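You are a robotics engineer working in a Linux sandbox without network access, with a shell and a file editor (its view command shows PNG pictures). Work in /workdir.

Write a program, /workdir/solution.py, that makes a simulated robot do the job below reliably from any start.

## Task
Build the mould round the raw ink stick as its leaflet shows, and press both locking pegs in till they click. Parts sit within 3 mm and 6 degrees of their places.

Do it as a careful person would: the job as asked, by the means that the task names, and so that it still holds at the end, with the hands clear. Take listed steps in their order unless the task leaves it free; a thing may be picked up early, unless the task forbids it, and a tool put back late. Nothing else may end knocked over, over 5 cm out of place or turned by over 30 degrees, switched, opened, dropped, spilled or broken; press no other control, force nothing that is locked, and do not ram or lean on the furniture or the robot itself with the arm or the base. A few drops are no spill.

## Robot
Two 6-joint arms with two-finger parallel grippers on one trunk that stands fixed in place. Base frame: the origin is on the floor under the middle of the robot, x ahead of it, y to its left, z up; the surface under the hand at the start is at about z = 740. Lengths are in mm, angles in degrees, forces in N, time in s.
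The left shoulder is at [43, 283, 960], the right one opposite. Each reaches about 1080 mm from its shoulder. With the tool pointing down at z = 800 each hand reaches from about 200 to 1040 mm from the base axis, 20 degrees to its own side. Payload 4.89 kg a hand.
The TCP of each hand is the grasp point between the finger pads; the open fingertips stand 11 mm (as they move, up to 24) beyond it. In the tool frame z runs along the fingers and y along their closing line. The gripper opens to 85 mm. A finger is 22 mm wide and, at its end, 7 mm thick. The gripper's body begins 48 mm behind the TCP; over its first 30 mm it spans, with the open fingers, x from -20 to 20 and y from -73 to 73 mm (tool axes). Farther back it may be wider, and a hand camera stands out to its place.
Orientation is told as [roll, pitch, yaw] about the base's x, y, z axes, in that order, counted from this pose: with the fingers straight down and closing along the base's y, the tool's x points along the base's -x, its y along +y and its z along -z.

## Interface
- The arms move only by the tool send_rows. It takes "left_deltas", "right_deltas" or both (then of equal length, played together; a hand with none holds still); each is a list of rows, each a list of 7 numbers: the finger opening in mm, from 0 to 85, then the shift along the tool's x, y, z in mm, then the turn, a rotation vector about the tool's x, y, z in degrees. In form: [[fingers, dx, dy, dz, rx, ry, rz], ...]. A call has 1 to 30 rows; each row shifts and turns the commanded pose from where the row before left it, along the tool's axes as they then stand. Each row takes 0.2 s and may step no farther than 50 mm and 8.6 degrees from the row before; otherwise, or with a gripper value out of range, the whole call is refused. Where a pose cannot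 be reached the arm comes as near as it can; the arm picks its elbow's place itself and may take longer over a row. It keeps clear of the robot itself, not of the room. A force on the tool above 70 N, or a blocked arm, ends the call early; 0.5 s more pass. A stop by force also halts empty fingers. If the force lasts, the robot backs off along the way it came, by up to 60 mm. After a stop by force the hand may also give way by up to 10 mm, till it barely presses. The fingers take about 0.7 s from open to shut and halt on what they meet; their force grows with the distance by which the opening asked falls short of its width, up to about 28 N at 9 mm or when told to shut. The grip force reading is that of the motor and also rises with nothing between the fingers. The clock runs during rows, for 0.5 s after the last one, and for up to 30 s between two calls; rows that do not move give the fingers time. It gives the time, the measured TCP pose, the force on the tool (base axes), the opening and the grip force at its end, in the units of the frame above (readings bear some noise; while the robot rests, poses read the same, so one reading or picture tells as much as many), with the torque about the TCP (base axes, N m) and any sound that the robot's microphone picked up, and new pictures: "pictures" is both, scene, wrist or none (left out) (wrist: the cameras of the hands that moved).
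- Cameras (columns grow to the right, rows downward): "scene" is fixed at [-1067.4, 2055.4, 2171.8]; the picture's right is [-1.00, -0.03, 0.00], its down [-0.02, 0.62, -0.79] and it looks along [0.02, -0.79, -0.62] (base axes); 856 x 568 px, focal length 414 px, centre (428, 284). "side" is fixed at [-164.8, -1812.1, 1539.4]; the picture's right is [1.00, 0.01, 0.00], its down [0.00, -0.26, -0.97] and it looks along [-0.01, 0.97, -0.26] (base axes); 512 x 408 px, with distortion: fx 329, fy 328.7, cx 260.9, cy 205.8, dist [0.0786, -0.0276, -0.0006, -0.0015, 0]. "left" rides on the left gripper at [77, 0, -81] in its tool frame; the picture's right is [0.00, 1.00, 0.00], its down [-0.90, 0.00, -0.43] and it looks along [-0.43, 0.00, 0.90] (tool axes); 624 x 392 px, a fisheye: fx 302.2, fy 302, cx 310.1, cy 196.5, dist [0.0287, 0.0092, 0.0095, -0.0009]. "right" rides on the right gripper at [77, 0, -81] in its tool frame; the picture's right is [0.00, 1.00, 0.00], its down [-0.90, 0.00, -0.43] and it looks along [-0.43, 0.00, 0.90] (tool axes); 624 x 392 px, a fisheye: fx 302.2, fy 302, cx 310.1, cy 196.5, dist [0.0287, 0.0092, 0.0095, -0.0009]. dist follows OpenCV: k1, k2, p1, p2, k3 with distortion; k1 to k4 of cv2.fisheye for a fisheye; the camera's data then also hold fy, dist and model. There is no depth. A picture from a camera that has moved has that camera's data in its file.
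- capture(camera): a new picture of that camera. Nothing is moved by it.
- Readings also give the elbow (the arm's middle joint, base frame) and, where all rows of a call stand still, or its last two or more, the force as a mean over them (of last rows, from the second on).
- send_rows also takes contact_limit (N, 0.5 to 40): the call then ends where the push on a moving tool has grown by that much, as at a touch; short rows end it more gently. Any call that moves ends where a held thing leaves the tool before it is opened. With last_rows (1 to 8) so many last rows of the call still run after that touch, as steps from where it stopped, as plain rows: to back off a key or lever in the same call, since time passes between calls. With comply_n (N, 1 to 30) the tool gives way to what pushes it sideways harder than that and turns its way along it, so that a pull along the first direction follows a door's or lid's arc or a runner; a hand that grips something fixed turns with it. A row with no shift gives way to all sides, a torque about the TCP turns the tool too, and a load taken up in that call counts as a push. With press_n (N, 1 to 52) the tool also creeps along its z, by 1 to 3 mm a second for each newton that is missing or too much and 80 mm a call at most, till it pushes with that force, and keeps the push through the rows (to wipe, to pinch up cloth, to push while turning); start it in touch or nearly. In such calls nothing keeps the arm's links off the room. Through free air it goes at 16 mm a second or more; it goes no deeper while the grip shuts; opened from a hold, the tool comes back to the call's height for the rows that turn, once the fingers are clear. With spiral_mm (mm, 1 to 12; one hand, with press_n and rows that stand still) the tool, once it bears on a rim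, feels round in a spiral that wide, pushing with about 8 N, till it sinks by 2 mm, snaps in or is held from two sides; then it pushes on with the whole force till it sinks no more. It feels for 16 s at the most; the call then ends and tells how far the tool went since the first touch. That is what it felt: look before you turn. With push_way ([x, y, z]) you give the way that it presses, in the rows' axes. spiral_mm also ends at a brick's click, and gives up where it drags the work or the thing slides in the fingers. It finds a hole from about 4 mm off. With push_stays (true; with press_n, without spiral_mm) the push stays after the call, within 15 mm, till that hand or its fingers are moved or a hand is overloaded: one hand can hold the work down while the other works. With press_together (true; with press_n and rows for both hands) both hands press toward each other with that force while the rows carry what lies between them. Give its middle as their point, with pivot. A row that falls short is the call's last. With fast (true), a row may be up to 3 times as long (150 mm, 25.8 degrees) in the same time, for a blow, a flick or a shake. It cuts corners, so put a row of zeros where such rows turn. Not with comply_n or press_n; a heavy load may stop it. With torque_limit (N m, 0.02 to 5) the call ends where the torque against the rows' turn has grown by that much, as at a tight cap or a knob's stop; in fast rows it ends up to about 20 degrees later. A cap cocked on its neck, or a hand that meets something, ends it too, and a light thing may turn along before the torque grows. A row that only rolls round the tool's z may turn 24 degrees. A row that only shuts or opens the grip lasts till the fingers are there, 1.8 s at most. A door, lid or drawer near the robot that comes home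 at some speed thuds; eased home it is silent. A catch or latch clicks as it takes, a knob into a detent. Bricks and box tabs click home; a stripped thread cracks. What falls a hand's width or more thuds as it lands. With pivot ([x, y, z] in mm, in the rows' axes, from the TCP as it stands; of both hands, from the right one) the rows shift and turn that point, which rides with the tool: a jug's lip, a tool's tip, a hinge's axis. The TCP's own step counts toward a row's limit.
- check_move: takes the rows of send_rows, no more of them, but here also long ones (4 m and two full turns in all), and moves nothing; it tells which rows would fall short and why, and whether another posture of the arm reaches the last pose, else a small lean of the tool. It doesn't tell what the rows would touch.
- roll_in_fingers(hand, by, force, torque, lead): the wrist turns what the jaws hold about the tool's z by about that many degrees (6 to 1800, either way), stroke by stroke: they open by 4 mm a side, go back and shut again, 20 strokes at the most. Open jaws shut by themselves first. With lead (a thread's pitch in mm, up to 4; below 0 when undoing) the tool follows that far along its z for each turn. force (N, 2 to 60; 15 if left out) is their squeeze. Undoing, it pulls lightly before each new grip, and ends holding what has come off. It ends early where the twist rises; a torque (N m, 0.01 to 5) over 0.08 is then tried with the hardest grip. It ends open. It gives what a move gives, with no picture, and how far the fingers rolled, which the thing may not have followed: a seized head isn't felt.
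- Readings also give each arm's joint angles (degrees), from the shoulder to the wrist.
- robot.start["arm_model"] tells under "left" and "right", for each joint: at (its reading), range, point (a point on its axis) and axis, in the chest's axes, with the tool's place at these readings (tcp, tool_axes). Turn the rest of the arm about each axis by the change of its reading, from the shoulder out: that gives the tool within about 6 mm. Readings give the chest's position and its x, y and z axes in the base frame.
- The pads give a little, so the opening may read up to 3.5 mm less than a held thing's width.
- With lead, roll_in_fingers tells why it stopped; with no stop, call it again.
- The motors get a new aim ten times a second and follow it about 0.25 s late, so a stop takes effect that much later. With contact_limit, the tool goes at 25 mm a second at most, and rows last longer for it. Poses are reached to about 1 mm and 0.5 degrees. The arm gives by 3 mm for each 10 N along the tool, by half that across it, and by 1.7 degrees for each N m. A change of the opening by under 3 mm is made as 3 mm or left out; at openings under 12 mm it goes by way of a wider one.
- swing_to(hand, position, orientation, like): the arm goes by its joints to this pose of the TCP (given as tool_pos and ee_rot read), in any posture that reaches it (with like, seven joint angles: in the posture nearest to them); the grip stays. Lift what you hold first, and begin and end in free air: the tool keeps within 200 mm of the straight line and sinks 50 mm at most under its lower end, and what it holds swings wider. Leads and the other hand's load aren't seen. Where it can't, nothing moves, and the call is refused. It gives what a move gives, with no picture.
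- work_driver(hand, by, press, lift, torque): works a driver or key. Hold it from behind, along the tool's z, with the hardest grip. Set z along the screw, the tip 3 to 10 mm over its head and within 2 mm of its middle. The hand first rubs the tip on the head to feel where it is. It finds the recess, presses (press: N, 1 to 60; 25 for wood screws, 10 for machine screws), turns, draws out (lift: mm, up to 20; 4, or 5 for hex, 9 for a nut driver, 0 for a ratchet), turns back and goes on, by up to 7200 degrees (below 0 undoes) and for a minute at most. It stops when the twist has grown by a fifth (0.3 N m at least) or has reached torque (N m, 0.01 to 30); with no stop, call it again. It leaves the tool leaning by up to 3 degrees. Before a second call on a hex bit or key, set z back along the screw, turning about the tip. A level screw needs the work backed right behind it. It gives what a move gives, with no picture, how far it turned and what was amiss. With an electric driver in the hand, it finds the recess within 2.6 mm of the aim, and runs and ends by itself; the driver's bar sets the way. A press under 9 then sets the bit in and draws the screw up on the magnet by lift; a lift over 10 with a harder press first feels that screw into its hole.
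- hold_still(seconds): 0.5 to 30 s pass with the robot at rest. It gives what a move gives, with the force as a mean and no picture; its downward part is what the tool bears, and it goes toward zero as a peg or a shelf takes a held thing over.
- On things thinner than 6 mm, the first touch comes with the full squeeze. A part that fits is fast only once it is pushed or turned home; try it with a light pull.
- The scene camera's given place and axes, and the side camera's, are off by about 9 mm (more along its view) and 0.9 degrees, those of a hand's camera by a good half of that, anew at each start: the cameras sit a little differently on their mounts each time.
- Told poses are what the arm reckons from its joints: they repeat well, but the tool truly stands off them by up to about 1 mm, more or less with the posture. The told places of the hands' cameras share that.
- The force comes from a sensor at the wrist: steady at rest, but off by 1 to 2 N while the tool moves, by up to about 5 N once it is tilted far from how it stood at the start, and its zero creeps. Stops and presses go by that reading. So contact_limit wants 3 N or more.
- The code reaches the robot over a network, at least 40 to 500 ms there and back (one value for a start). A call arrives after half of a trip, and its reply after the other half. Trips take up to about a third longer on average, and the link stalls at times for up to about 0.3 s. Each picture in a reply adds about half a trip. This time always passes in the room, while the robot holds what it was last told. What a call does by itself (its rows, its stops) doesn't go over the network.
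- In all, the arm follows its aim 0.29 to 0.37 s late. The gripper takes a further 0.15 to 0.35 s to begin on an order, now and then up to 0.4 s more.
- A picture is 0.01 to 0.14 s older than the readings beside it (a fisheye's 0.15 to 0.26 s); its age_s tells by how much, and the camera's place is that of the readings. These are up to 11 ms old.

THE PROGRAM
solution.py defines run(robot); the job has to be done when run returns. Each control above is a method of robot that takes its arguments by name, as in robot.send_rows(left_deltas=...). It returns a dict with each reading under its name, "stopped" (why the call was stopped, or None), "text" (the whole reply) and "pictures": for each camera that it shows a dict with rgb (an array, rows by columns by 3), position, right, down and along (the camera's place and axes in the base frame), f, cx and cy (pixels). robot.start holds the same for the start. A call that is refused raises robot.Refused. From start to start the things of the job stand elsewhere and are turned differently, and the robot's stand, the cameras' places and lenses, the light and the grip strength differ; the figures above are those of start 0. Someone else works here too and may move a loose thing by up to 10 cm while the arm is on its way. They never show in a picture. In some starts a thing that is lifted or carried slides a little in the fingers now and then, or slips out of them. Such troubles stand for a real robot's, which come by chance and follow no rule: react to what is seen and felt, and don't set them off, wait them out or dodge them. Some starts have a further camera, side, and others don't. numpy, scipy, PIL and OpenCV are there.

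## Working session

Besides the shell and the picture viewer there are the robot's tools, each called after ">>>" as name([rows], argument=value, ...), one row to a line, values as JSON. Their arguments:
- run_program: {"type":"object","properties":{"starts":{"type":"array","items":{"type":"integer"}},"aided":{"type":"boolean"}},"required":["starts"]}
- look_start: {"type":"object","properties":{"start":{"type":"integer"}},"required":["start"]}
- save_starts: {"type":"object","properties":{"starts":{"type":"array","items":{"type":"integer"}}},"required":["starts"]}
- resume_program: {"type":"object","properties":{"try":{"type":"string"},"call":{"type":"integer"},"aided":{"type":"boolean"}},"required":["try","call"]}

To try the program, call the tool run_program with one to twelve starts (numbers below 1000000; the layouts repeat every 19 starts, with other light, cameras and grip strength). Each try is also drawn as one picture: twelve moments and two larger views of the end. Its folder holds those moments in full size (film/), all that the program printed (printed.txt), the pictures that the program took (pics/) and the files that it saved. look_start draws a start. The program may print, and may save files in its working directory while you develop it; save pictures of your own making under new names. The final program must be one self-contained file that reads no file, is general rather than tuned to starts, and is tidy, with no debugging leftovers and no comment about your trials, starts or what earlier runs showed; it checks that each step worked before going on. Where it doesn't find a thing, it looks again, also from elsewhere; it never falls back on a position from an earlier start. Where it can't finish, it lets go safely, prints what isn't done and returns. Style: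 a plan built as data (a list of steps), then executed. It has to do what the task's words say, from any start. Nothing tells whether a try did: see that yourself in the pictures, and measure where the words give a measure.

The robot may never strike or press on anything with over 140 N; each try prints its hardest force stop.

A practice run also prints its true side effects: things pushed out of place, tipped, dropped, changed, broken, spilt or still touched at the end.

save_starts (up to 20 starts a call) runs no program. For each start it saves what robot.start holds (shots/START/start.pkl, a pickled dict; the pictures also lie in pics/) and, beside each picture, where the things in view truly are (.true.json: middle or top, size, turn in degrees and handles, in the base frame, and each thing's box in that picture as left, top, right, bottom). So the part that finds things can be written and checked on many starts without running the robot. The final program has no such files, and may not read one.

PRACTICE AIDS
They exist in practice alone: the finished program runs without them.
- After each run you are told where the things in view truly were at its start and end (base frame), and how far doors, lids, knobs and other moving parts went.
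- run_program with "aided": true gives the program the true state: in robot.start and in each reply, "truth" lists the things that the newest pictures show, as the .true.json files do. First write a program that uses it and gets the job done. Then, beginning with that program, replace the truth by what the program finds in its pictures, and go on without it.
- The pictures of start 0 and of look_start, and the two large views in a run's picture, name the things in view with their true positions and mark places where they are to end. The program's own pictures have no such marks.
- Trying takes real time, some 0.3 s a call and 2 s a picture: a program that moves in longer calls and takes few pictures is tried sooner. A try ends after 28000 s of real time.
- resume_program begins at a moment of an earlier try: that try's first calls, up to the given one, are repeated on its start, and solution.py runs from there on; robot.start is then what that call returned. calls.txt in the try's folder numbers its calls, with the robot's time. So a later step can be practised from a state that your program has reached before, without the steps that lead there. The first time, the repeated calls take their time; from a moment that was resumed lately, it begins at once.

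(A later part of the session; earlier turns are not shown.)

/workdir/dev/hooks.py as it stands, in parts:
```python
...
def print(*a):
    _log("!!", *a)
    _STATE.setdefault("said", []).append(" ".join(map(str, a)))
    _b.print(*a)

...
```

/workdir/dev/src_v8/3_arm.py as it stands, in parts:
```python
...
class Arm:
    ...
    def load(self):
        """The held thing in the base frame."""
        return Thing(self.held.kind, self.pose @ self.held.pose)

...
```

```bash
cd /workdir && cat src/4_task.py
```

```text
# ---------------------------------------------------------------- the plan

@dataclass(eq=False)
class Step:
    action: str    # the method of Job that does it
    name: str
    kind: Kind = None
    seat: tuple = ()    # the part's middle in the base's frame
    way_in: tuple = ()    # the places that it passes, from the seat; the first is clear of the mould
    drop: float = 0.0    # how far over its seat the fingers have to let it go
    nudge: float = 1.0    # how far aside it is tried where it does not go in


SIDE_NAMES = {-1: "first", 1: "second"}
PLAN = [
    Step("survey", "find the base and the parts"),
    Step("fit", "lay the carved die on its pins", DIE, (0, 0, 6), [(0, 0, 15)]),
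    *(Step("fit", f"set the {SIDE_NAMES[s]} end block", END, (s * 53, 0, 14), [(0, 0, 21)]) for s in SIDES),
    *(Step("fit", f"set the {SIDE_NAMES[s]} side cheek", CHEEK, (0, s * 20.9, 14),
           [(0, s * 1.6, 32), (0, s * 1.6, 24), (0, 0, 20)]) for s in SIDES),
    Step("fit", "put in the ink stick", INK, (0, 0, 18), [(0, 0, 21)], drop=12),
    Step("fit", "put in the pressing block", RED, (0, 0, 33), [(0, 0, 9)]),
    Step("fit", "lay the yoke on the posts", YOKE, (0, 0, 49), [(0, 0, 12)]),
    *(step for s in SIDES for step in (
        Step("fit", f"stick the {SIDE_NAMES[s]} peg in", PEG, (s * POST_AT, 0, 51), [(0, 0, 31)], drop=10, nudge=2.5),
        Step("press", f"press the {SIDE_NAMES[s]} peg home", PEG, (s * POST_AT, 0, 51)))),
    Step("inspect", "check the finished mould"),
]

PATIENCE = 24    # setbacks allowed in one step
SEEN, GLIMPSED = 0.6, 0.4    # the scores from which a thing counts as seen, and as worth a closer look
EASY = 12.0    # degrees that a joint must have left
CARRY = 885.0    # the TCP's height on the way
PARKED = (380, 520, 1000)
SURVEY = [(560, 200, 1060, 0), (700, 230, 1040, 0)]    # x, y to the arm's own side, z, yaw
SEARCH = [(620, 0, 1040, 0), (640, 380, 1040, 0), (760, 100, 1040, 80), (760, 300, 1040, -80)]
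# Views of a place: the hand's angles and the camera's distance.
BASE_VIEWS = [((0, 0, 0), 290), ((0, 0, 90), 200), ((0, 0, -90), 200), ((0, 0, 0), 190), ((0, -30, 0), 230),
              ((0, -25, 55), 220), ((0, -25, -55), 220)]
ROUND_VIEWS = [((0, 20, 0), 260), ((0, -15, 110), 240), ((0, -20, 30), 240), ((0, -20, -30), 240),
               ((0, -15, -110), 240)]
NUDGES = [(0, 0), (0, 0), (1, 0), (-1, 0), (2, 0), (-2, 0), (0, 1), (0, -1)]    # along the pads and across them
# Ways for a part to slide down in the fingers: how far aside and swung as well, and how doubtful that is.
SLIDES = [(0, 0, 0.08), (10, 0, 0.18), (10, 20, 0.25)]


def seat_poses(step, base):
    """All poses of a part that count as sitting in its seat."""
    seat = base @ frame(step.seat, (0, 90 * (step.kind is PEG), 0))
    return [seat @ turn for turn in step.kind.symmetries]


def sits(step, pose, base):
    """Whether a part is in its seat; a peg may still stand proud of it."""
    seat = min(seat_poses(step, base), key=lambda seat: askew(seat, pose))
    shift, proud = pose[:3, 3] - seat[:3, 3], step.drop * (step.kind is PEG)
    sway = norm(step.kind.shape.corners @ (pose - seat)[:3, :3].T, axis=1).max()
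    return norm(shift[:2]) < 2.8 and -2.5 < shift[2] < 2.5 + proud and sway < 4 + proud / 5


def carried(hand):
    return raised(hand, max(30.0, CARRY - hand[2, 3]))


def way_out(hand):
    """The most upward direction in which the fingers slide along what lies between them."""
    way = np.array([0, 0, 1]) - hand[2, 1] * hand[:3, 1]
    return way / norm(way)


def footprint(points):
    """A map of the table with 1 under the hull of these points."""
    cells = ((points[:, :2] - GRID_CORNER) / GRID).round().astype(np.int32)
    return cv2.fillConvexPoly(np.zeros(table_grid(TABLE).shape[:2], np.uint8), cv2.convexHull(cells[:, ::-1].copy()), 1)


def on_grid(layer, points):
    """A map's values under these points."""
    index = ((points[:, :2] - GRID_CORNER) / GRID).round().astype(int).clip(0, np.subtract(layer.shape, 1))
    return layer[index[:, 0], index[:, 1]]


class Job:
    """What is known of the workplace, and the skills that the plan's steps are made of."""

    def __init__(self, robot):
        self.arms = [Arm(robot, side) for side in ("left", "right")]
        self.arm = self.arms[1]    # the arm at work; the other one is parked
        self.leaflets = []
        self.loose = []    # things that lie upright on the table
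        self.fallen = []    # parts that lie in any other way
        self.missing = []    # things that are gone from where they last were
        self.seated = {}    # by step, with poses in the base's frame
        self.bare = np.zeros(table_grid(TABLE).shape[:2], np.uint8)    # a map of where the table was last seen bare
        self.outside = None    # a map of the distance from the area that the job's things took up at first
        self.target = None    # the thing that the fingers are about to take
        self.failed_grasps = []
        self.troublesome = []    # parts as they lay when they gave a setback
        self.done = set()

    # ------------------------------------------------------------ moving among the things

    def mould(self, base):
        return [Thing(BASE, base)] + [Thing(part.kind, base @ part.pose) for part in self.seated.values()]

    def fixtures(self, arm):
        return self.leaflets + (self.mould(arm.base) if arm.base is not None else [])

    def things(self, arm, without=None):
        pins = [Thing(PINS, arm.base)] if arm.base is not None else []
        return [thing for thing in self.fixtures(arm) + pins + self.fallen + self.loose if thing is not without]

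    def next_step(self, kind):
        """The step that fits the next part of this kind."""
        return min((step for step in PLAN if step.kind is kind and step.action == "fit"), key=self.done.__contains__)

    def forget(self, thing):
        self.loose, self.fallen = ([other for other in things if other is not thing]
                                   for things in (self.loose, self.fallen))

    def ease(self, arm, *poses):
        """Degrees that the arm's joints have left at these poses; below 0 where it cannot or must not go."""
        plays, wrists = zip(*map(arm.chain.reach, poses))
        return min(plays) if clearance(self.leaflets, np.vstack(wrists), 100) > 80 else -1

    def use(self, arm):
        if arm is not self.arm:
            self.park(next(other for other in self.arms if other is not arm))
            self.arm = arm

    def park(self, arm):
        self.travel(arm, frame(np.multiply(PARKED, (1, arm.sign, 1))))

    def travel(self, arm, pose):
        """Goes to a pose over what is in the way, a part as low as that allows; drawn back from the leaflets."""
        start, goal = arm.aim, arm.chain.waypoint(pose)
        if norm(goal[:2] - start[:2]) < 15 and norm(goal[3:] - start[3:]) < 15:
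            return arm.follow([goal], step=15)
        skin, things, routes = gripper_skin(arm.span if arm.held else arm.asked)[::3], self.things(arm), []
        if arm.held:
            skin = np.vstack([skin, apply(arm.held.pose, arm.held.kind.shape.points)])
        pace, floor = (25, TABLE + 18) if arm.held else (40, TABLE + 80)
        low_things = [thing for thing in things if thing.kind is not LEAFLET]
        for extra, back in itertools.product(range(0, 250, 40), (1000, 800, 720, 640, 560)):
            corners = [start, *(np.r_[min(end[0], back), end[1:]] for end in (start, goal)), goal]
            route = np.array([point for a, b in zip(corners, corners[1:]) for point in between(a, b, pace, 8)])
            for point in route:
                while clearance(low_things, apply(posed(point), skin), floor=floor + extra) < 18:
                    point[2] += 6
            route[:, 2] = maximum_filter1d(route[:, 2], 3)
            room = clearance(self.leaflets, np.vstack([apply(posed(point), skin) for point in route]))
            routes.append((room - 100 * sum(self.ease(arm, posed(point)) < 4 for point in route[::2]), route))
            if routes[-1][0] > 6:
                break
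        route = best(routes)
        up = between(start, np.r_[start[:2], max(start[2], route[0][2]), start[3:]], 15, 8)
        arm.follow([*up, *route, route[-1], *between(route[-1], goal, 15, 8)], step=pace + 1)

    # ------------------------------------------------------------ looking

    def look_from(self, arm, pose):
        self.use(arm)
        arm.asked = OPEN
        self.travel(arm, pose)
        return arm.look()

    def look_over(self, arm, x, y, z, yaw):
        return self.look_from(arm, frame((x, y * arm.sign, z), (0, 0, yaw)))

    def viewpoints(self, arm, target, ways):
        """Poses with the target in the middle of the picture, or as near to that as there is reach and room."""
        inward = (arm.chain.points[0] - target) * (1, 1, 0)
        poses = []
        for rpy, distance in ways:
            centred = frame(target, rpy) @ frame((77 - 0.43 * distance, 0, 0.9 * distance - 81))
            for shift, height in itertools.product(range(0, 100, 15), (0, 30)):
                pose = raised(moved(centred, shift * inward / norm(inward)), height)
                if (clearance(self.things(arm), apply(pose, gripper_skin(OPEN))) > 18
                        and self.ease(arm, pose) > EASY):
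                    poses.append(pose)
                    break
        return poses

    def look_round(self, target):
        """Views of a place from all sides, by the arm that gets most of them."""
        poses = {arm: self.viewpoints(arm, target, ROUND_VIEWS) for arm in self.arms}
        arm = max(self.arms, key=lambda arm: (len(poses[arm]), arm is self.arm))
        return [self.look_from(arm, pose) for pose in poses[arm]]

    def take_stock(self, arm, view):
        """Puts what a view shows of the loose things in place of what was known of that area."""
        fixed, before = self.fixtures(arm) + self.fallen, self.loose
        found = [thing for kind in LOOSE_KINDS for thing in detect(view, kind, fixed) if thing.score > SEEN
                 and min(other.distance([thing.pose[:3, 3]])[0] for other in fixed) > 0]
        for thing in before:
            _, colour, in_sight = agreement(view, thing.kind, thing.pose, fixed)
            if in_sight < 0.95 or colour > 0.5:
                found.append(thing if in_sight < 0.95 else Thing(thing.kind, thing.pose, SEEN))
        self.loose = distinct(found)
        self.missing += [thing for thing in before if not any(thing.is_at(other) for other in self.loose)]
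        cells = table_grid(TABLE)
        pixels = view.project(cells)
        steep = view.shows(pixels) & (norm(cells - view.eye, axis=2) < 1.5 * (view.eye[2] - TABLE))
        self.bare[steep] = view.likeness("table", pixels)[steep] > 0.5

    def calibrate_camera(self, arm, rough):
        views = [self.look_from(arm, pose) for pose in self.viewpoints(arm, rough, BASE_VIEWS)]
        sightings = {view: base.pose for view, base in zip(views, map(sight_base, views)) if base.score > 0.5}
        if len(sightings) < 3:
            raise Setback("the base was not seen well enough")
        correction, base = calibrate(list(sightings), list(sightings.values()))
        for view in sightings:
            view.remount(arm.mount @ correction)
        if np.median([agreement(view, BASE, base)[0] for view in sightings]) < 0.6:
            raise Setback("the views of the base do not agree")
        arm.mount = arm.mount @ correction
        arm.base = base if base[1, 0] > 0 else base @ frame(rpy=(0, 0, 180))

    def review(self, views):
        """Checks the seated parts that show; one that is found out of its seat has to be fitted again."""
        base = self.arm.base
        for step in list(self.seated):
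            part = self.seated.pop(step)
            pose, others = base @ part.pose, self.things(self.arm)
            if np.mean([agreement(view, part.kind, pose, others)[2] for view in views]) > 0.3:
                seen = measure_freely(views, part.kind, pose, others, (2, 1, 0.5))
                if seen.score < SEEN or not sits(step, seen.pose, base):
                    seen = locate(views, part.kind, pose[:3, 3], others, [pose])
                if seen.score > SEEN and not sits(step, seen.pose, base):
                    self.fallen.append(seen)
                    self.done -= {other for other in PLAN if other.seat == step.seat}
                    continue
            self.seated[step] = part

    def hunt(self, lost):
        """Seeks a missing part from all sides around where it last was, however it may have fallen."""
        kind, centre = lost.kind, np.r_[lost.pose[:2, 3], TABLE + 20]
        views = self.look_round(centre)
        self.forget(lost)
        arm, known = self.arm, self.loose
        if len(views) > 2:
            self.take_stock(arm, views[0])
            self.loose = [thing for thing in self.loose if thing.kind is not kind
                          or norm(thing.pose[:2, 3] - centre[:2]) > 130 or any(map(thing.is_at, known))]
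            seats = [raised(seat_poses(step, arm.base)[0], step.drop * (kind is PEG))
                     for step in PLAN if step.kind is kind and step.action == "fit" and step not in self.seated]
            found = locate(views, kind, centre, self.things(arm), seats)
            if found.score > GLIMPSED:
                self.note(found)
            if norm(centre - arm.base[:3, 3]) < 160:
                self.review(views)
        self.missing.remove(lost)

    def note(self, thing):
        """Lists a part as loose if it lies upright on the table, else as fallen."""
        pose = min((thing.pose @ turn for turn in thing.kind.symmetries), key=tilt)
        height = TABLE + thing.kind.size[2] / 2
        if tilt(pose) < 9 and abs(pose[2, 3] - height) < 2:
            self.loose.append(Thing(thing.kind, frame((*pose[:2, 3], height), (0, 0, angles(pose)[2])), thing.score))
        else:
            self.fallen.append(Thing(thing.kind, pose, thing.score))

    def find(self, kind, near=None):
        """The free parts of this kind; where none is known, it is sought, at last all over the table."""
        places = list(itertools.product(self.arms, SURVEY + SEARCH))
        centres = [self.arm.base] + [frame((x, y, 0)) for x in (760, 560) for y in (-330, -110, 110, 330)]
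        while True:
            fallen, loose, missing = ([thing for thing in things if thing.kind is kind]
                                      for things in (self.fallen, self.loose, self.missing))
            if fallen or loose:
                loose.sort(key=lambda thing: -thing.score if near is None else apart(thing.pose, near))
                return fallen + loose
            if missing:
                self.hunt(missing[-1])
            elif places:
                arm, place = places.pop(0)
                self.take_stock(arm, self.look_over(arm, *place))
            elif centres:
                self.missing.append(Thing(kind, centres.pop(0)))
< truncated lines 282-378 >
...m, carried(thing.pose @ grasp.pose)))
            things, looked = self.find(step.kind, near=thing.pose), thing
        raise Setback(f"the {step.kind.name} was not found where it had been seen")

    def take(self, arm, thing, grasp):
        """Comes down on a part with a last close look, lifts it, and looks at how it sits in the fingers."""
        kind, hand = thing.kind, thing.pose @ grasp.pose
        seen_from_all_sides = thing in self.fallen or any(map(thing.is_at, self.troublesome))
        way, least = way_out(hand), 0.35 if seen_from_all_sides else SEEN
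        arm.asked = self.grasp_room(thing, grasp)[1]
        self.use(arm)
        self.travel(arm, moved(hand, 30 * way))
        self.target = thing
        self.failed_grasps.append(hand)
        view, others = arm.look(), self.things(arm, without=thing)
        seen = measure(view, kind, thing.pose, others, (3, 3, 0.3, 0.1, 0.1, 4))
        if (seen.score < least or apart(seen.pose, thing.pose) > 4
                or kind is DIE and is_turned_over([view], seen, others)):
            raise Setback(f"the {kind.name} does not lie as it did")
        arm.move(moved(seen.pose @ grasp.pose, 22 * way))
        if arm.feel([-22 * way], limit=7, step=2):
            raise Setback(f"the fingers met something at the {kind.name}")
        arm.grip(SHUT)
        if not -4.5 < arm.opening - grasp.width < 1.5:
            raise Setback(f"the fingers missed the {kind.name}")
        self.failed_grasps.pop()
        self.forget(thing)
        self.target = None
        offset = (inv(arm.pose) @ seen.pose)[:3, 3] - inv(grasp.pose)[:3, 3]
        arm.held, arm.span = Thing(kind, moved(inv(grasp.pose), offset * (1, 0, 1))), arm.opening
        self.bare |= cv2.dilate(footprint(apply(thing.pose, kind.shape.corners)), np.ones((21, 21), np.uint8))
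        arm.move(moved(posed(arm.aim), 20 * way), step=6)
        self.measure_held(arm, arm.look())

    def drag(self, thing):
        """Draws a part into the open, under the shut fingertips; tells whether there was a way to."""
        others = self.things(self.arm, without=thing)
        body, top = apply(raised(thing.pose, 2), thing.kind.shape.points), apply(thing.pose, thing.kind.bulk)
        while thing.distance([top])[0] < 0:
            top[2] += 1
        choices = []
        for heading in range(0, 360, 30):
            way = apply(frame(rpy=(0, 0, heading)), (35, 0, 0))
            rooms = np.array([np.min([other.distance(body + share * way) for other in others], axis=0)
                              for share in (0, 0.2, 0.5, 1)])
            if rooms.min() < min(0, rooms[0].min() - 1) or on_grid(self.outside, body + way).max() > 80:
                continue
            for arm, pitch, yaw in itertools.product(self.arms, (0, -20, 20), range(0, 360, 45)):
                hand = frame(top, (0, pitch, yaw)) @ frame((0, 0, tip_length(SHUT)))
                skin = apply(hand, gripper_skin(SHUT))
                if (clearance(others, np.vstack([skin, skin + way / 2, skin + way])) > 2
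                        and self.ease(arm, hand, moved(hand, way), carried(hand)) > EASY):
                    choices.append((rooms[-1].clip(max=40).mean() - abs(pitch) / 10, (arm, hand, way)))
        if thing.score < SEEN or not choices:
            return False
        arm, hand, way = best(choices)
        self.use(arm)
        arm.asked, self.target = SHUT, thing
        self.travel(arm, raised(hand, 25))
        if arm.feel([(0, 0, -31)], limit=4):
            arm.feel([(0, 0, -2.5), way - (0, 0, 2.5)], limit=20, step=2)
        return True

    def clear_round(self, thing):
        """Lays a part that hems this one in elsewhere; tells whether there was one to take."""
        for other in sorted(self.fallen + self.loose, key=thing.gap):
            if other is not thing and other.kind is not HOLDER and thing.gap(other) < 25:
                if choice := self.choose_grasp(other, self.next_step(other.kind)):
                    self.take(choice[0], other, choice[1])
                    self.set_down(self.arm)
                    self.target = thing
                    return True
        return False

    def let_go(self, arm):
        """Opens the fingers a little and draws them up, clear of what they held."""
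        thing = arm.load if arm.held and not arm.has_lost_hold else self.target
        arm.held = None
        if arm.asked == SHUT:
            arm.grip(min(OPEN, max(arm.opening, 0) + 8))
        height = max(CARRY - 25, thing.top + 40 if thing else 0) - arm.aim[2]
        if height > 0:
            arm.lift(height)

    def free_table(self, arm):
        """A map of the distance to the nearest thing, known or not, and to the border of the job's area."""
        free = cv2.morphologyEx(self.bare, cv2.MORPH_CLOSE, np.ones((5, 5), np.uint8)) & (self.outside < 25)
        for thing in self.things(arm):
            free &= 1 - footprint(apply(thing.pose, thing.kind.shape.corners))
        return cv2.distanceTransform(np.pad(free, 1), cv2.DIST_L2, 3)[1:-1, 1:-1] * GRID

    def placings(self, arm):
        """Poses in which the held part can be laid on the table, with the regrasps left; the best first."""
        kind, grasp = arm.held.kind, inv(arm.held.pose)
        free, skin, to_go = self.free_table(arm), gripper_skin(min(OPEN, arm.span + 8)), grasps(kind)[1]
        spots = table_grid(TABLE)[::15, ::15].reshape(-1, 3)
        spots = spots[on_grid(free, spots) > 25]
        merits = np.minimum(on_grid(free, spots), 110) - 0.2 * norm(spots - apply(arm.base, (0, 160, 0)), axis=1)
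        for k in sorted(to_go, key=lambda k: (to_go[k], tilt(ATTITUDES[k] @ grasp))):
            resting = raised(ATTITUDES[k], kind.half_height(ATTITUDES[k]))
            if tilt(resting @ grasp) > STEEPEST + 5 or apply(resting @ grasp, gripper_skin(arm.span))[:, 2].min() < -3:
                continue
            for spot, yaw in itertools.product(spots[np.argsort(-merits)], range(0, 360, 30)):
                thing = Thing(kind, frame(spot, (0, 0, yaw)) @ resting)
                hand = thing.pose @ grasp
                if (on_grid(free, apply(thing.pose, kind.shape.points)).min() > 15 and not self.trespass(hand, arm.span)
                        and clearance(self.things(arm), apply(hand, skin), floor=0) > 8
                        and self.ease(arm, hand, carried(hand)) > 1.5 * EASY):
                    yield thing, to_go[k]

    def set_down(self, arm):
        """Lays the held part on a free spot of the table from where it gets to its seat soonest."""
        step, placings = self.next_step(arm.held.kind), list(itertools.islice(self.placings(arm), 30))
        if not placings:
            raise Impasse(f"there is no room to lay the {step.kind.name} down")
        thing = next((thing for thing, moves in placings if self.choose_grasp(thing, step, moves)), placings[0][0])
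        self.travel(arm, raised(thing.pose @ inv(arm.held.pose), 35))
        self.measure_held(arm, arm.look())
        arm.move(raised(thing.pose @ inv(arm.held.pose), 20))
        arm.feel([(0, 0, -22)], limit=5)
        self.let_go(arm)
        self.note(thing)

    def line_up(self, arm, step, nudge):
        """Brings the held part over the way in by sight; returns the hand's pose for the seat, and the base."""
        base = arm.base
        for looks in range(4):
            hand = self.seating(arm, step, arm.held.pose, base)
            if hand is None:
                return None, base
            aside = nudge @ [np.cross(hand[:3, 1], (0, 0, 1)), hand[:3, 1]]
            entry = raised(moved(hand, base[:3, :3] @ step.way_in[0] + aside), -step.drop)
            if not looks:
                self.travel(arm, raised(entry, 16))
            elif apart(entry, arm.pose) < 0.9 and askew(entry, arm.pose) < 0.5:
                break
            else:
                arm.approach(entry)
            view = arm.look()
            self.measure_held(arm, view)
            base = self.measure_base(arm, view)
        return hand, base

    def insert(self, arm, step):
        """Lowers the held part into its seat by touch; tells whether it is held right for that."""
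        for nudge in NUDGES:
            hand, base = self.line_up(arm, step, np.multiply(nudge, step.nudge))
            if hand is None:
                return False
            way = np.array([*step.way_in[1:], (0, 0, step.drop - 1.5)]) - step.way_in[0]
            arm.feel(way @ base[:3, :3].T, limit=10)
            if arm.pose[2, 3] - hand[2, 3] < (step.way_in[-1][2] - step.drop) / 4:
                return True
            arm.lift(step.way_in[0][2] + 5)
        raise Setback(f"the {step.kind.name} does not go in")

    # ------------------------------------------------------------ the plan's actions

    def survey(self, _):
        """Finds the base and the leaflets, calibrates both cameras, and takes stock of the parts."""
        views = {arm: [self.look_over(arm, *place) for place in SURVEY] for arm in self.arms}
        every_view = sum(views.values(), [])
        base = max(map(sight_base, every_view), key=lambda thing: thing.score)
        for arm, place in itertools.product(self.arms, SEARCH):
            if base.score < 0.5:
                base = sight_base(self.look_over(arm, *place))
        if base.score < 0.5:
            raise Impasse("the mould's base was not found")
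        self.leaflets = spot_leaflets(every_view, base.pose)
        for arm in reversed(self.arms):
            self.calibrate_camera(arm, np.r_[base.pose[:2, 3], TABLE + 35])
            for view in views[arm]:
                view.remount(arm.mount)
        self.leaflets = spot_leaflets(every_view, self.arm.base)
        for arm in self.arms:
            for view in views[arm]:
                self.take_stock(arm, view)
        corners = [apply(thing.pose, thing.kind.shape.corners) for thing in self.loose + self.mould(self.arm.base)]
        self.outside = cv2.distanceTransform(1 - footprint(np.vstack(corners)), cv2.DIST_L2, 3) * GRID

    def fit(self, step):
        """Brings a part to its seat, by way of the table where it has to be taken anew."""
        thing = next((thing for thing in self.find(step.kind) if sits(step, thing.pose, self.arm.base)), None)
        if thing:
            self.forget(thing)
        else:
            for _ in range(4):
                if self.insert(self.pick(step), step):
                    break
                self.set_down(self.arm)
            else:
                raise Setback(f"the {step.kind.name} was not taken the right way")
            self.let_go(self.arm)
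        arm, seat = self.arm, raised(seat_poses(step, np.eye(4))[0], step.drop * (step.kind is PEG))
        view = arm.look()
        base = self.measure_base(arm, view)
        seen = measure(view, step.kind, base @ seat, self.mould(base), (1, 1, 2, 1, 1, 2), (2, 1, 0.5, 0.5))
        self.seated[step] = Thing(step.kind, seat)
        if seen.score < GLIMPSED or not sits(step, seen.pose, base):
            self.review(self.look_round(arm.base[:3, 3]))
        if step not in self.seated:
            raise Setback(f"the {step.kind.name} did not stay in its seat")

    def press(self, step):
        """Pushes a peg home with the shut fingertips, and checks the click and the depth."""
        top = np.add(step.seat, (0, 0, PEG.size[0] / 2 + tip_length(SHUT)))
        ways = [(arm, arm.base @ frame(top, (0, 0, yaw))) for arm in self.arms for yaw in (-90, 0, 180)]
        arm, hand = best((min(self.ease(arm, hand, carried(hand)), EASY) + 0.1 * (arm is self.arm), (arm, hand))
                         for arm, hand in ways)
        self.use(arm)
        arm.asked = SHUT
        self.travel(arm, raised(hand, 24))
        for _ in range(2):
            arm.feel([(0, 0, -26)], limit=4)
            arm.feel([(0, 0, -27)], limit=38, step=0.9)
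            height, clicked = arm.pose[2, 3] - hand[2, 3], "snap" in arm.heard or "click" in arm.heard
            arm.move(raised(hand, 24), step=8)
            if clicked:
                break
        if not -3 < height < (3 if clicked else 1):
            raise Setback("the peg did not go home")
        for fitted, part in self.seated.items():
            if fitted.seat == step.seat:
                part.pose = seat_poses(fitted, np.eye(4))[0]

    def inspect(self, _):
        self.review(self.look_round(self.arm.base[:3, 3]))
        if len(self.seated) < sum(step.action == "fit" for step in PLAN):
            raise Setback("a part has left its seat")

    # ------------------------------------------------------------ after a setback, and at the end

    def recover(self, step):
        """Frees the hand and looks at how things lie there; a part that gave trouble twice is given room."""
        arm = self.arm
        if step.kind is None:
            return
        lost = arm.load if arm.held else self.target or Thing(step.kind, arm.pose)
        self.missing.append(lost)
        if arm.held and not arm.has_lost_hold:
            self.set_down(arm)
        else:
            self.let_go(arm)
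        self.target = None
        self.hunt(lost)
        self.troublesome.append(lost)
        for thing in self.fallen + self.loose:
            if sum(map(thing.is_at, self.troublesome)) > 1 and (self.clear_round(thing) or self.drag(thing)):
                self.troublesome = []
                self.recover(step)
                break

    def withdraw(self):
        """Lays down what is still held, if need be where it is, and takes the hand out of the way."""
        arm, mishaps = self.arm, suppress(Setback, self.arm.robot.Refused)
        with mishaps:
            if arm.held and not arm.has_lost_hold:
                self.set_down(arm)
        with mishaps:
            if arm.held and not arm.has_lost_hold:
                arm.feel([(0, 0, TABLE - arm.aim[2])], limit=5, step=3)
        with mishaps:
            self.let_go(arm)
        with mishaps:
            self.park(arm)


def execute(job, refused):
    """Works through the plan; after a setback it recovers and goes on with the first step not done."""
    patience, step, set_back = dict.fromkeys(PLAN, PATIENCE), None, False
    while to_do := [step for step in PLAN if step not in job.done]:
        step = step if set_back else to_do[0]
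        if patience[step] <= 0:
            break
        try:
            if set_back:
                job.recover(step)
            else:
                getattr(job, step.action)(step)
                job.done.add(step)
            set_back = False
        except (Setback, refused) as setback:
            print(f"{step.name}: {setback}")
            patience[step] -= PATIENCE // 3 if isinstance(setback, Impasse) else 1
            set_back = True


def run(robot):
    job = Job(robot)
    try:
        execute(job, robot.Refused)
    finally:
        job.withdraw()
    if left_over := [step.name for step in PLAN if step not in job.done]:
        print("Not done:", "; ".join(left_over))
```

```bash
cd /workdir && cat src/1_geometry.py; ls runs/034_start70032 runs/034_start70032/pics | head -120 | tr '\n' ' '
```

```text
"""Builds the ink stick mould in the order of its leaflet and locks it with the two pegs.

Each hand camera is first calibrated on the mould's base. Every part is then found by its colour,
measured by fitting its edges, measured again in the fingers, and lowered into its seat by touch.
Lengths are in mm, angles in degrees. A pose is a 4 x 4 matrix. A hand's frame has its origin at
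the TCP, z from the fingers to the wrist, y along the closing line and the camera towards -x.
"""
import itertools
from contextlib import suppress
from dataclasses import dataclass
from functools import lru_cache

import cv2
import numpy as np
from numpy.linalg import inv, norm
from scipy.ndimage import maximum_filter1d
from scipy.optimize import least_squares
from scipy.spatial import ConvexHull
from scipy.spatial.transform import Rotation

TABLE = 740.0


class Setback(Exception):
    """A move or a check failed; the step may be tried again."""


class Impasse(Setback):
    """A setback that trying again is not likely to mend."""


def best(choices):
    """Of (merit, choice) pairs, the choice with the most merit; None if there is none."""
    return max(choices, key=lambda pair: pair[0], default=(0, None))[1]


# ---------------------------------------------------------------- geometry

def frame(position=(0, 0, 0), rpy=(0, 0, 0)):
    pose = np.eye(4)
    pose[:3, :3] = Rotation.from_euler("xyz", rpy, degrees=True).as_matrix()
    pose[:3, 3] = position
    return pose


def angles(pose):
    """Roll, pitch and yaw of a pose."""
    m = pose[:3, :3]
    return np.degrees([np.arctan2(m[2, 1], m[2, 2]), np.arctan2(-m[2, 0], np.hypot(m[2, 1], m[2, 2])),
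                       np.arctan2(m[1, 0], m[0, 0])])


def spelled(pose):
    """A pose as six numbers: position, roll, pitch and yaw."""
    return np.r_[pose[:3, 3], angles(pose)]


def posed(numbers):
    return frame(numbers[:3], numbers[3:])


def turn_of(pose):
    return Rotation.from_matrix(pose[:3, :3]).as_rotvec(degrees=True)


def apply(pose, points):
    return np.asarray(points, float) @ pose[:3, :3].T + pose[:3, 3]


def raised(pose, height):
    return frame((0, 0, height)) @ pose


def apart(a, b):
    return norm(a[:3, 3] - b[:3, 3])


def moved(pose, shift):
    return frame(shift) @ pose


def askew(a, b):
    return norm(turn_of(a @ inv(b)))


def tilt(pose):
    return np.degrees(np.arccos(np.clip(pose[2, 2], -1, 1)))


def box(size, centre=(0, 0, 0)):
    return np.array(list(itertools.product((-0.5, 0.5), repeat=3))) * size + centre


def rounded_box(size, radius):
    arc = [(np.cos(a), np.sin(a), 0) for a in np.radians((0, 30, 60))]
    ways = [np.roll(way, axis) for way in arc for axis in range(3)]
    return np.vstack([box(np.array(size) - 2 * radius * (1 - way)) for way in ways])


def turned_solid(profile):
    """Corners of a body of revolution about x, from its (x, radius) pairs."""
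    around = np.radians(np.arange(0, 360, 15))
    return np.array([(x, r * np.cos(a), r * np.sin(a)) for x, r in profile for a in around])


def box_skin(size, centre, pitch):
    """Points that cover the faces of a box."""
    axes = [np.linspace(-0.5, 0.5, max(2, int(np.ceil(s / pitch)) + 1)) for s in size]
    grid = np.stack(np.meshgrid(*axes), -1).reshape(-1, 3)
    return grid[np.abs(grid).max(1) > 0.499] * size + centre


class Shape:
    """Convex solids and flat circles, with points along their edges to be sought in pictures."""

    def __init__(self, solids, circles=(), pitch=2.5):
        self.corners = np.vstack(solids)
        self.radius = norm(self.corners, axis=1).max()
        self.planes, rows = [], []
        for corners in solids:
            hull = ConvexHull(corners)
            self.planes.append(np.unique(hull.equations.round(5), axis=0))
            normals = hull.equations[:, :3]
            for face, neighbours in enumerate(hull.neighbors):
                for opposite, other in enumerate(neighbours):
                    if other > face and normals[face] @ normals[other] < 0.9999:
                        a, b = corners[np.delete(hull.simplices[face], opposite)]
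                        count = max(1, round(norm(b - a) / pitch))
                        rows += [np.r_[a + (b - a) * (i + 0.5) / count, (b - a) / norm(b - a),
                                       normals[face], normals[other]] for i in range(count)]
        for x, y, z, radius in circles:
            up = np.sign(z) or 1.0
            for a in np.linspace(0, 2 * np.pi, 16, endpoint=False):
                c, s = np.cos(a), np.sin(a)
                rows.append([x + radius * c, y + radius * s, z, -s, c, 0, 0, 0, up, 0, 0, up])
        self.points, self.tangents, self.normals_a, self.normals_b = np.split(np.array(rows), 4, axis=1)
        agree = (self.normals_a * self.normals_b).sum(1)
        self.sharp = (agree < 0.3) | (agree > 0.9999)

    def distance(self, points):
        """How far points lie outside the shape at least (all in the shape's frame)."""
        return np.min([(points @ planes[:, :3].T + planes[:, 3]).max(1) for planes in self.planes], axis=0)

    def hides(self, points, eye):
        """Which points the shape hides from the eye (all in the shape's frame)."""
        way = eye - points
        way /= norm(way, axis=1, keepdims=True)
        hidden = np.zeros(len(points), bool)
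        for planes in self.planes:
            slope = way @ planes[:, :3].T + 1e-9
            crossing = -(points @ planes[:, :3].T + planes[:, 3]) / slope
            enter = np.where(slope < 0, crossing, 0).max(1).clip(0)
            leave = np.where(slope > 0, crossing, np.inf).min(1)
            hidden |= leave > enter + 1.5
        return hidden

    def outline(self, eye):
        """Indices of the edge points that show as edges from the eye (in the shape's frame)."""
        way = eye - self.points
        way /= norm(way, axis=1, keepdims=True)
        a, b = (way * self.normals_a).sum(1), (way * self.normals_b).sum(1)
        front, back = np.maximum(a, b), np.minimum(a, b)
        index = np.nonzero(np.where(self.sharp, front > 0.15, (front > 0) & (back <= 0)))[0]
        return index[~self.hides(self.points[index], eye)]


# ---------------------------------------------------------------- the things

@dataclass(eq=False)
class Kind:
    """A sort of thing. Its frame lies in its middle, with x along it and z up."""
    name: str
    size: tuple
    colour: str
    shape: Shape
    count: int = 1
    bite: float = 9.0    # how far the fingertips reach down its sides
    turns: tuple = (0, 180)    # turns about z that leave it the same
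    rolls: tuple = (0, 180)    # turns about x that leave it the same
    bulk: tuple = (0, 0, 0)    # the middle of its thickest part
    faintness: float = 1.03    # how much worse its edges show in its seat than in the open

    @property
    def symmetries(self):
        return [frame(rpy=(roll, 0, turn)) for roll in self.rolls for turn in self.turns]

    def half_height(self, attitude):
        return np.abs(attitude[2, :3]) @ self.size / 2


def drilled(name, size, colour, holes, radius, **more):
    circles = [(x, 0, side * size[2] / 2, radius) for x in holes for side in (-1, 1)]
    return Kind(name, size, colour, Shape([box(size)], circles), **more)


SIDES = (-1, 1)
POST_AT, POST_TOP, PLATE = 83.0, 43.0, (223.4, 89.3, 20.0)

# The base's frame lies in the middle of the plate's upper face.
BASE = Kind("base", PLATE, "copper", Shape(
    [box(PLATE, (0, 0, -10))]
    + [box((25.7, 37.3, POST_TOP), (s * POST_AT, 0, POST_TOP / 2)) for s in SIDES]
    + [box((25.7, 4.85, 7), (s * POST_AT, t * 16.25, 46.4)) for s in SIDES for t in SIDES],
    [(s * POST_AT, 0, POST_TOP, 4.2) for s in SIDES]
    + [(s * 102, t * 33.95, 1.0, 3.8) for s in SIDES for t in SIDES], pitch=3.5))
DIE = Kind("carved die", (80, 24, 12), "yellow", Shape([box((79.8, 23.9, 12))]), rolls=(0,))
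END = drilled("end block", (24, 24, 28), "brown", (0,), 3.35, count=2, turns=(0, 90, 180, 270), faintness=1.15)
CHEEK = drilled("side cheek", (130, 16, 28), "pale", (-45, 45), 3.25, count=2, bite=12.0)
INK = Kind("ink stick", (77, 22, 12), "black", Shape([rounded_box((76.8, 21.6, 12), 2.3)]), bite=6.5, faintness=1.35)
RED = Kind("pressing block", (80, 24, 18), "red", Shape([rounded_box((79.9, 23.8, 18), 1.5)]), bite=11.0)
YOKE = drilled("yoke", (192, 26, 12), "white", (-POST_AT, POST_AT), 4.5)
HOLDER = drilled("peg holder", (100, 44, 32), "pale", (-26, 26), 4.4)
PEG = Kind("locking peg", (44, 19, 19), "blue", Shape(
    [turned_solid([(-22, 7), (-19, 9.5), (-5, 9.5), (-4, 8.5)]),
     turned_solid([(-4, 3.8), (20, 3.8), (22, 2.3)])], pitch=1.5),
    count=2, turns=(0,), rolls=tuple(range(0, 360, 15)), bulk=(-12, 0, 0))
# Things that are only kept clear of. The leaflet's frame lies in the middle of its foot.
PINS = Kind("pins", PLATE, "yellow", Shape(
    [box((5, 5, height), (s * u, v, height / 2)) for s in SIDES
     for u, v, height in ((25, 0, 7), (52.8, 0, 16.4), (45, 20.7, 16.4), (45, -20.7, 16.4))]))
LEAFLET = Kind("leaflet", (420, 12, 0), "white", Shape(
    [np.array([(s * 216, y, z) for s in SIDES for y, z in ((10, 0), (-190, 275), (-290, 0))])], pitch=50), count=3)
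LOOSE_KINDS = (HOLDER, DIE, END, CHEEK, INK, RED, YOKE, PEG)
# The ways in which a thing can rest: upright, upside down, on its sides and on its ends.
ATTITUDES = [frame(rpy=rpy) for rpy in ((0, 0, 0), (180, 0, 0), (90, 0, 0), (-90, 0, 0), (0, 90, 0), (0, -90, 0))]


@dataclass(eq=False)
class Thing:
    kind: Kind
    pose: np.ndarray
    score: float = 1.0

    def distance(self, points):
        return self.kind.shape.distance(apply(inv(self.pose), points))

    @property
    def top(self):
        return apply(self.pose, self.kind.shape.corners)[:, 2].max()

    def is_at(self, other):
        return self.kind is other.kind and apart(self.pose, other.pose) < 8

    def gap(self, other):
        """The room between two things; below 0 if they run into each other."""
        return min(a.distance(apply(b.pose, np.vstack([b.kind.shape.points, b.kind.shape.points / 2]))).min()
                   for a, b in ((self, other), (other, self)))


def clearance(things, points, enough=40.0, floor=TABLE):
    """The least distance from the points to the table and the things, up to what is enough."""
    room = min(enough, points[:, 2].min() - floor)
    for thing in things:
        near = norm(points - thing.pose[:3, 3], axis=1) < thing.kind.shape.radius + enough
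        if near.any():
            room = min(room, thing.distance(points[near]).min())
    return room


# ---------------------------------------------------------------- the gripper

OPEN, SHUT = 85.0, 0.0
STEEPEST = 70.0    # how far the hand may lean


def leaning_cost(hand):
    return (tilt(hand) / 25) ** 3


def tip_length(opening):
    """How far the fingertips stand beyond the TCP; they swing on links of 57.5 mm."""
    return np.sqrt(57.5 ** 2 - (opening / 2 - 5.7) ** 2) - 33.4


def finger_boxes(opening):
    """(size, centre) of boxes round the pads, knuckles and links, in the hand's frame."""
    half, tip = opening / 2, -tip_length(opening)
    spans = [(22, half, half + 7.5, tip, tip + 38), (22, half + 4, half + 14.5, tip + 5, tip + 38),
             (33, half + 4, half + 16, tip + 33, tip + 45), (30, half + 1, half + 31, tip + 40, tip + 58),
             (40, min(half, 8), max(half + 31, 60), tip + 52, 55)]
    return [((width, outer - inner, top - foot), (0, side * (inner + outer) / 2, (foot + top) / 2))
            for width, inner, outer, foot, top in spans for side in SIDES]


@lru_cache(maxsize=64)
def gripper_skin(opening):
    """Points that cover the fingers, the gripper's body and the camera, in the hand's frame."""
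    body = [((42, 140, 30), (0, 0, 63)), ((78, 130, 30), (0, 0, 93)), ((84, 84, 100), (0, 0, 158)),
            ((64, 70, 56), (-74, 0, 92))]
    return np.vstack([box_skin(size, centre, 5) for size, centre in finger_boxes(opening)]
                     + [box_skin(size, centre, 12) for size, centre in body])


@dataclass(eq=False)
class Grasp:
    pose: np.ndarray    # of the hand, in the thing's frame
    width: float
    cost: float
    moves: float    # how often a part taken like this has to be laid down before it can go to its seat
    rests: tuple = ()    # the attitudes in which it can be laid down


def side_grasps(kind, size, core, middle=(0, 0, 0)):
    """Grasps across a part's size, straight and slanting, with what they cost in firmness.

    The pads have to lie on the core, a box round middle.
    """
    pad = box_skin((20, 0, 36), (0, 0, 19), 2)
    ways = [side * axis for axis in np.eye(3) for side in SIDES]
    for y, z in itertools.permutations(ways, 2):
        width = np.abs(y) @ size
        if y @ z or width > OPEN - 5:
            continue
        face = np.eye(4)
        face[:3, :3], face[:3, 3] = np.column_stack([np.cross(y, z), y, z]), middle * (y == 0)
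        length, _, height = np.abs(face[:3, :3].T) @ core
        seats = kind is not PEG and any(askew(turn, face) < 1 for turn in kind.symmetries)
        shifts = {side * s for s in (0, 4, 7, 12, *range(16, 97, 8)) if s <= max(7, length / 2 - 4) for side in SIDES}
        for shift, bite, slant in itertools.product(shifts, {4.5, 6.5, 9, 12, kind.bite}, (0, -25, 25, -45, 45)):
            tips = frame((shift, 0, height / 2 - bite), (0, slant, 0))
            area = 4.0 * (np.abs(apply(tips, pad)[:, ::2]) <= (length / 2, height / 2)).all(1).sum()
            if area >= min(85, 0.9 * length * height):
                direct = seats and slant == 0 and bite <= kind.bite and abs(shift) <= max(4, min(length / 2 - 12, 56))
                cost = 3 * (kind.bite - bite) + abs(shift) / 4 if direct else max(0, 300 - area) / 12 + abs(shift) / 12
                yield Grasp(face @ tips @ frame((0, 0, tip_length(width))), width, cost + 10 * (width > 70),
                            0 if direct else np.inf)


@lru_cache(maxsize=None)
def grasps(kind):
    """All ways to take a part, and for each attitude how often it has to be laid down on the way to its seat."""
    if kind is PEG:
        head = frame((-12.5, 0, 0), (0, 45, 180)) @ frame((-3.5, 0, tip_length(19) - 3.5))
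        found = [*(Grasp(attitude @ head, 19, 0, 0) for attitude in ATTITUDES[:4]),
                 *side_grasps(kind, kind.size, (14, 5, 5), kind.bulk),
                 *side_grasps(kind, (OPEN, 7.6, 7.6), (12, 5, 5), (12, 0, 0))]
    else:
        found = list(side_grasps(kind, kind.size, kind.size))
    attitudes = range(4 if kind is PEG else 6)
    for grasp in found:
        skin = apply(grasp.pose, gripper_skin(grasp.width))
        grasp.rests = [k for k in attitudes if tilt(ATTITUDES[k] @ grasp.pose) < STEEPEST
                       and (skin @ ATTITUDES[k][2, :3]).min() > 1.5 - kind.half_height(ATTITUDES[k])]
    for _ in range(3):
        to_go = {k: min((grasp.moves for grasp in found if k in grasp.rests), default=np.inf) for k in attitudes}
        for grasp in found:
            grasp.moves = min([grasp.moves] + [1 + to_go[k] for k in grasp.rests])
    for grasp in found:
        grasp.cost += min((leaning_cost(ATTITUDES[k] @ grasp.pose) for k in grasp.rests if to_go[k] < grasp.moves),
                          default=0)
    return found, to_go
runs/034_start70032: calls.txt film film.png pics printed.txt solution.py  runs/034_start70032/pics: 000_left.json 000_left.png 000_right.json 000_right.png 000_scene.json 000_scene.png 000_side.json 000_side.png 004_left.json 004_left.png 006_left.json 006_left.png 010_right.json 010_right.png 013_right.json 013_right.png 016_right.json 016_right.png 019_right.json 019_right.png 023_right.json 023_right.png 026_right.json 026_right.png 028_right.json 028_right.png 031_right.json 031_right.png 034_right.json 034_right.png 039_left.json 039_left.png 042_left.json 042_left.png 046_left.json 046_left.png 049_left.json 049_left.png 051_left.json 051_left.png 054_left.json 054_left.png 056_left.json 056_left.png 060_left.json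 060_left.png 062_left.json 062_left.png 068_left.json 068_left.png 071_left.json 071_left.png 078_left.json 078_left.png 081_left.json 081_left.png 083_left.json 083_left.png 086_left.json 086_left.png 088_left.json 088_left.png 089_left.json 089_left.png 092_left.json 092_left.png 094_left.json 094_left.png 098_left.json 098_left.png 100_left.json 100_left.png 103_left.json 103_left.png 105_left.json 105_left.png 107_left.json 107_left.png 110_left.json 110_left.png 112_left.json 112_left.png 118_left.json 118_left.png 120_left.json 120_left.png 125_left.json 125_left.png 129_left.json 129_left.png 132_left.json 132_left.png 134_left.json 134_left.png 136_left.json 136_left.png 139_left.json 139_left.png 141_left.json 141_left.png 143_left.json 143_left.png 146_left.json 146_left.png 151_left.json 151_left.png 153_left.json 153_left.png 156_left.json 156_left.png 160_left.json 
```

```bash
cd /workdir && sed -n 280,380p src/4_task.py
```

```text
            elif centres:
                self.missing.append(Thing(kind, centres.pop(0)))
            else:
                raise Impasse(f"no {kind.name} was found")

    def measure_held(self, arm, view):
        """Finds how the part sits in the fingers now, where it may have slid or swung."""
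        hand, kind = arm.pose, arm.held.kind
        axes, pivot = hand[:3, :3], hand @ frame((0, 0, -15))
        stayed = fit_pose([view], kind, arm.load.pose, (0.3, 0.5, 0.15, 0.2, 0.15, 0.3), (1, 0.5, 0.5), axes=axes)
        choices = [(agreement(view, kind, stayed)[0], stayed)]
        for aside, swung, doubt in SLIDES:
            slides = [inv(stayed) @ pivot @ frame((x, 0, z), (0, swing, 0)) @ inv(pivot) @ stayed for x, z, swing
                      in itertools.product(range(-aside, aside + 1), range(-10, 1), range(-swung, swung + 1, 2))]
            slid = fit_pose([view], kind, slide_onto_edges(view, kind, stayed, slides),
                            (0.1 + aside / 5, 0.2, 2, 0.2, 0.15 + swung / 10, 0.2), (1, 0.5, 0.5), axes=axes)
            rise = (inv(pivot) @ slid @ inv(stayed) @ pivot)[2, 3]
            doubt += 0.1 * max(0, rise - 0.5) + 0.1 * (kind is PEG)
            choices.append((agreement(view, kind, slid)[0] - doubt, slid))
        arm.held.pose = inv(hand) @ best(choices)

    def measure_base(self, arm, view):
        """The base's pose as the arm reckons it in its present posture."""
        others = self.mould(arm.base)[1:] + self.fallen + self.loose
        if arm.held:
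            others.append(arm.load)
        return fit_pose([view], BASE, arm.base, (1, 1, 0.2, 0.05, 0.05, 0.3), (1.5, 0.8, 0.5), others)

    # ------------------------------------------------------------ picking up and putting down

    def seating(self, arm, step, held, base):
        """The easiest pose of the hand that brings a part, held like this, to its seat; or None."""
        skin, choices = gripper_skin(step.kind.size[1] + 6), []
        for seat in seat_poses(step, base):
            hand = raised(seat, step.drop) @ inv(held)
            if tilt(hand) < (60 if step.kind is PEG else 22) and clearance(self.things(arm), apply(hand, skin)) > 0.3:
                ease = self.ease(arm, hand, carried(hand))
                nearness = askew(hand, arm.pose) < 10 and arm.held is not None
                if ease > EASY - 4 * nearness:
                    choices.append((min(ease, 45) + 100 * nearness - abs(angles(hand)[2]) / 10, hand))
        return best(choices)

    def grasp_room(self, thing, grasp):
        """The room that the gripper has at a grasp, and the opening with which it gets there."""
        hand = thing.pose @ grasp.pose
        if apply(hand, gripper_skin(grasp.width))[:, 2].min() > TABLE + 1.2:
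            for margin in (9, 4.5):
                opening = min(OPEN, grasp.width + margin)
                points = apply(hand, gripper_skin(opening))
                points = np.vstack([points, points[::2] + 15 * way_out(hand)])
                room = clearance(self.things(self.arm, without=thing), points, 6)
                if room > 1 and thing.distance(points).min() > 1:
                    return room - (9 - margin), opening
        return None, None

    def trespass(self, hand, opening):
        """How far the gripper reaches out of the job's area where it is low enough to meet other things."""
        body = apply(hand, gripper_skin(opening))
        return on_grid(self.outside, body[body[:, 2] < TABLE + 60]).max(initial=50) - 50

    def choose_grasp(self, thing, step, most=3):
        """The arm and grasp that bring a part to its seat with the fewest regrasps, up to most; or None."""
        rooms = {}
        for moves in range(most + 1):
            choices = []
            for grasp in sorted(grasps(thing.kind)[0], key=lambda grasp: grasp.cost):
                hand = thing.pose @ grasp.pose
                if grasp.moves > moves or tilt(hand) > STEEPEST or len(choices) > 60:
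                    continue
                if grasp not in rooms:
                    rooms[grasp] = self.grasp_room(thing, grasp)[0]
                if rooms[grasp] is None:
                    continue
                cost = (grasp.cost - 3 * rooms[grasp] + leaning_cost(hand) + self.trespass(hand, grasp.width)
                        + 15 * sum(apart(hand, other) < 5 and askew(hand, other) < 20 for other in self.failed_grasps))
                for arm in self.arms:
                    ease = self.ease(arm, hand, carried(hand))
                    if ease > EASY:
                        choices.append((cost - min(ease, 40) / 5 - 2 * (arm is self.arm), arm, grasp))
            for _, arm, grasp in sorted(choices, key=lambda choice: choice[0]):
                if moves or self.seating(arm, step, inv(grasp.pose), arm.base) is not None:
                    return arm, grasp
        return None

    def pick(self, step):
        """Takes up a part for this step, after a fresh look from above; returns the arm that holds it."""
        things, looked = self.find(step.kind), None
        for _ in range(6):
            for thing in things:
                if choice := self.choose_grasp(thing, step):
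                    break
            else:
                self.target = things[0]
                raise Setback(f"the fingers cannot get round the {step.kind.name}")
            arm, grasp = choice
            if thing in self.fallen or (looked and thing.is_at(looked) and arm is self.arm):
                self.take(arm, thing, grasp)
                return arm
            self.take_stock(arm, self.look_from(arm, carried(thing.pose @ grasp.pose)))
            things, looked = self.find(step.kind, near=thing.pose), thing
        raise Setback(f"the {step.kind.name} was not found where it had been seen")
```

```bash
cd /workdir && cp solution.py /tmp/keep_solution.py && cat > solution.py <<'EOF'
import numpy as np
def run(robot):
    s = robot.start
    print(s["text"])
    print({k: v for k, v in s.items() if k not in ("pictures", "text", "truth", "arm_model")})
EOF
python3 - <<'EOF'
import pickle
s=pickle.load(open('/workdir/shots/0/start.pkl','rb'))
print(s['arm_model']['left'])
EOF
```

```text
{'at': [6.95, 17.36, 0.0, 82.14, 99.44, 89.98, 6.91], 'range': [[-170.0, 170.0], [-95.0, 112.0], [0.0, 0.0], [2.0, 164.0], [-66.0, 273.0], [-170.0, 170.0], [-175.0, 175.0]], 'point': [[60.0, 420.0, 0.0], [43.3, 283.0, 0.0], [43.3, 283.0, 0.0], [185.1, 397.7, 405.6], [568.8, 350.9, 340.9], [553.5, 224.8, 340.9], [652.6, 212.7, 240.8]], 'axis': [[0.0, 0.0, -1.0], [0.1211, 0.9926, 0.0], [0.0, 0.0, 0.0], [0.1211, 0.9926, 0.0], [-0.1211, -0.9926, 0.0], [0.9926, -0.1211, -0.0012], [0.0012, 0.0002, 1.0]], 'slides': [False, False, False, False, False, False, False], 'tcp': [652.4, 212.7, 98.7], 'tool_axes': [[-1.0, 0.0008, 0.0012], [0.0008, 1.0, -0.0002], [-0.0012, -0.0002, -1.0]]}
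```

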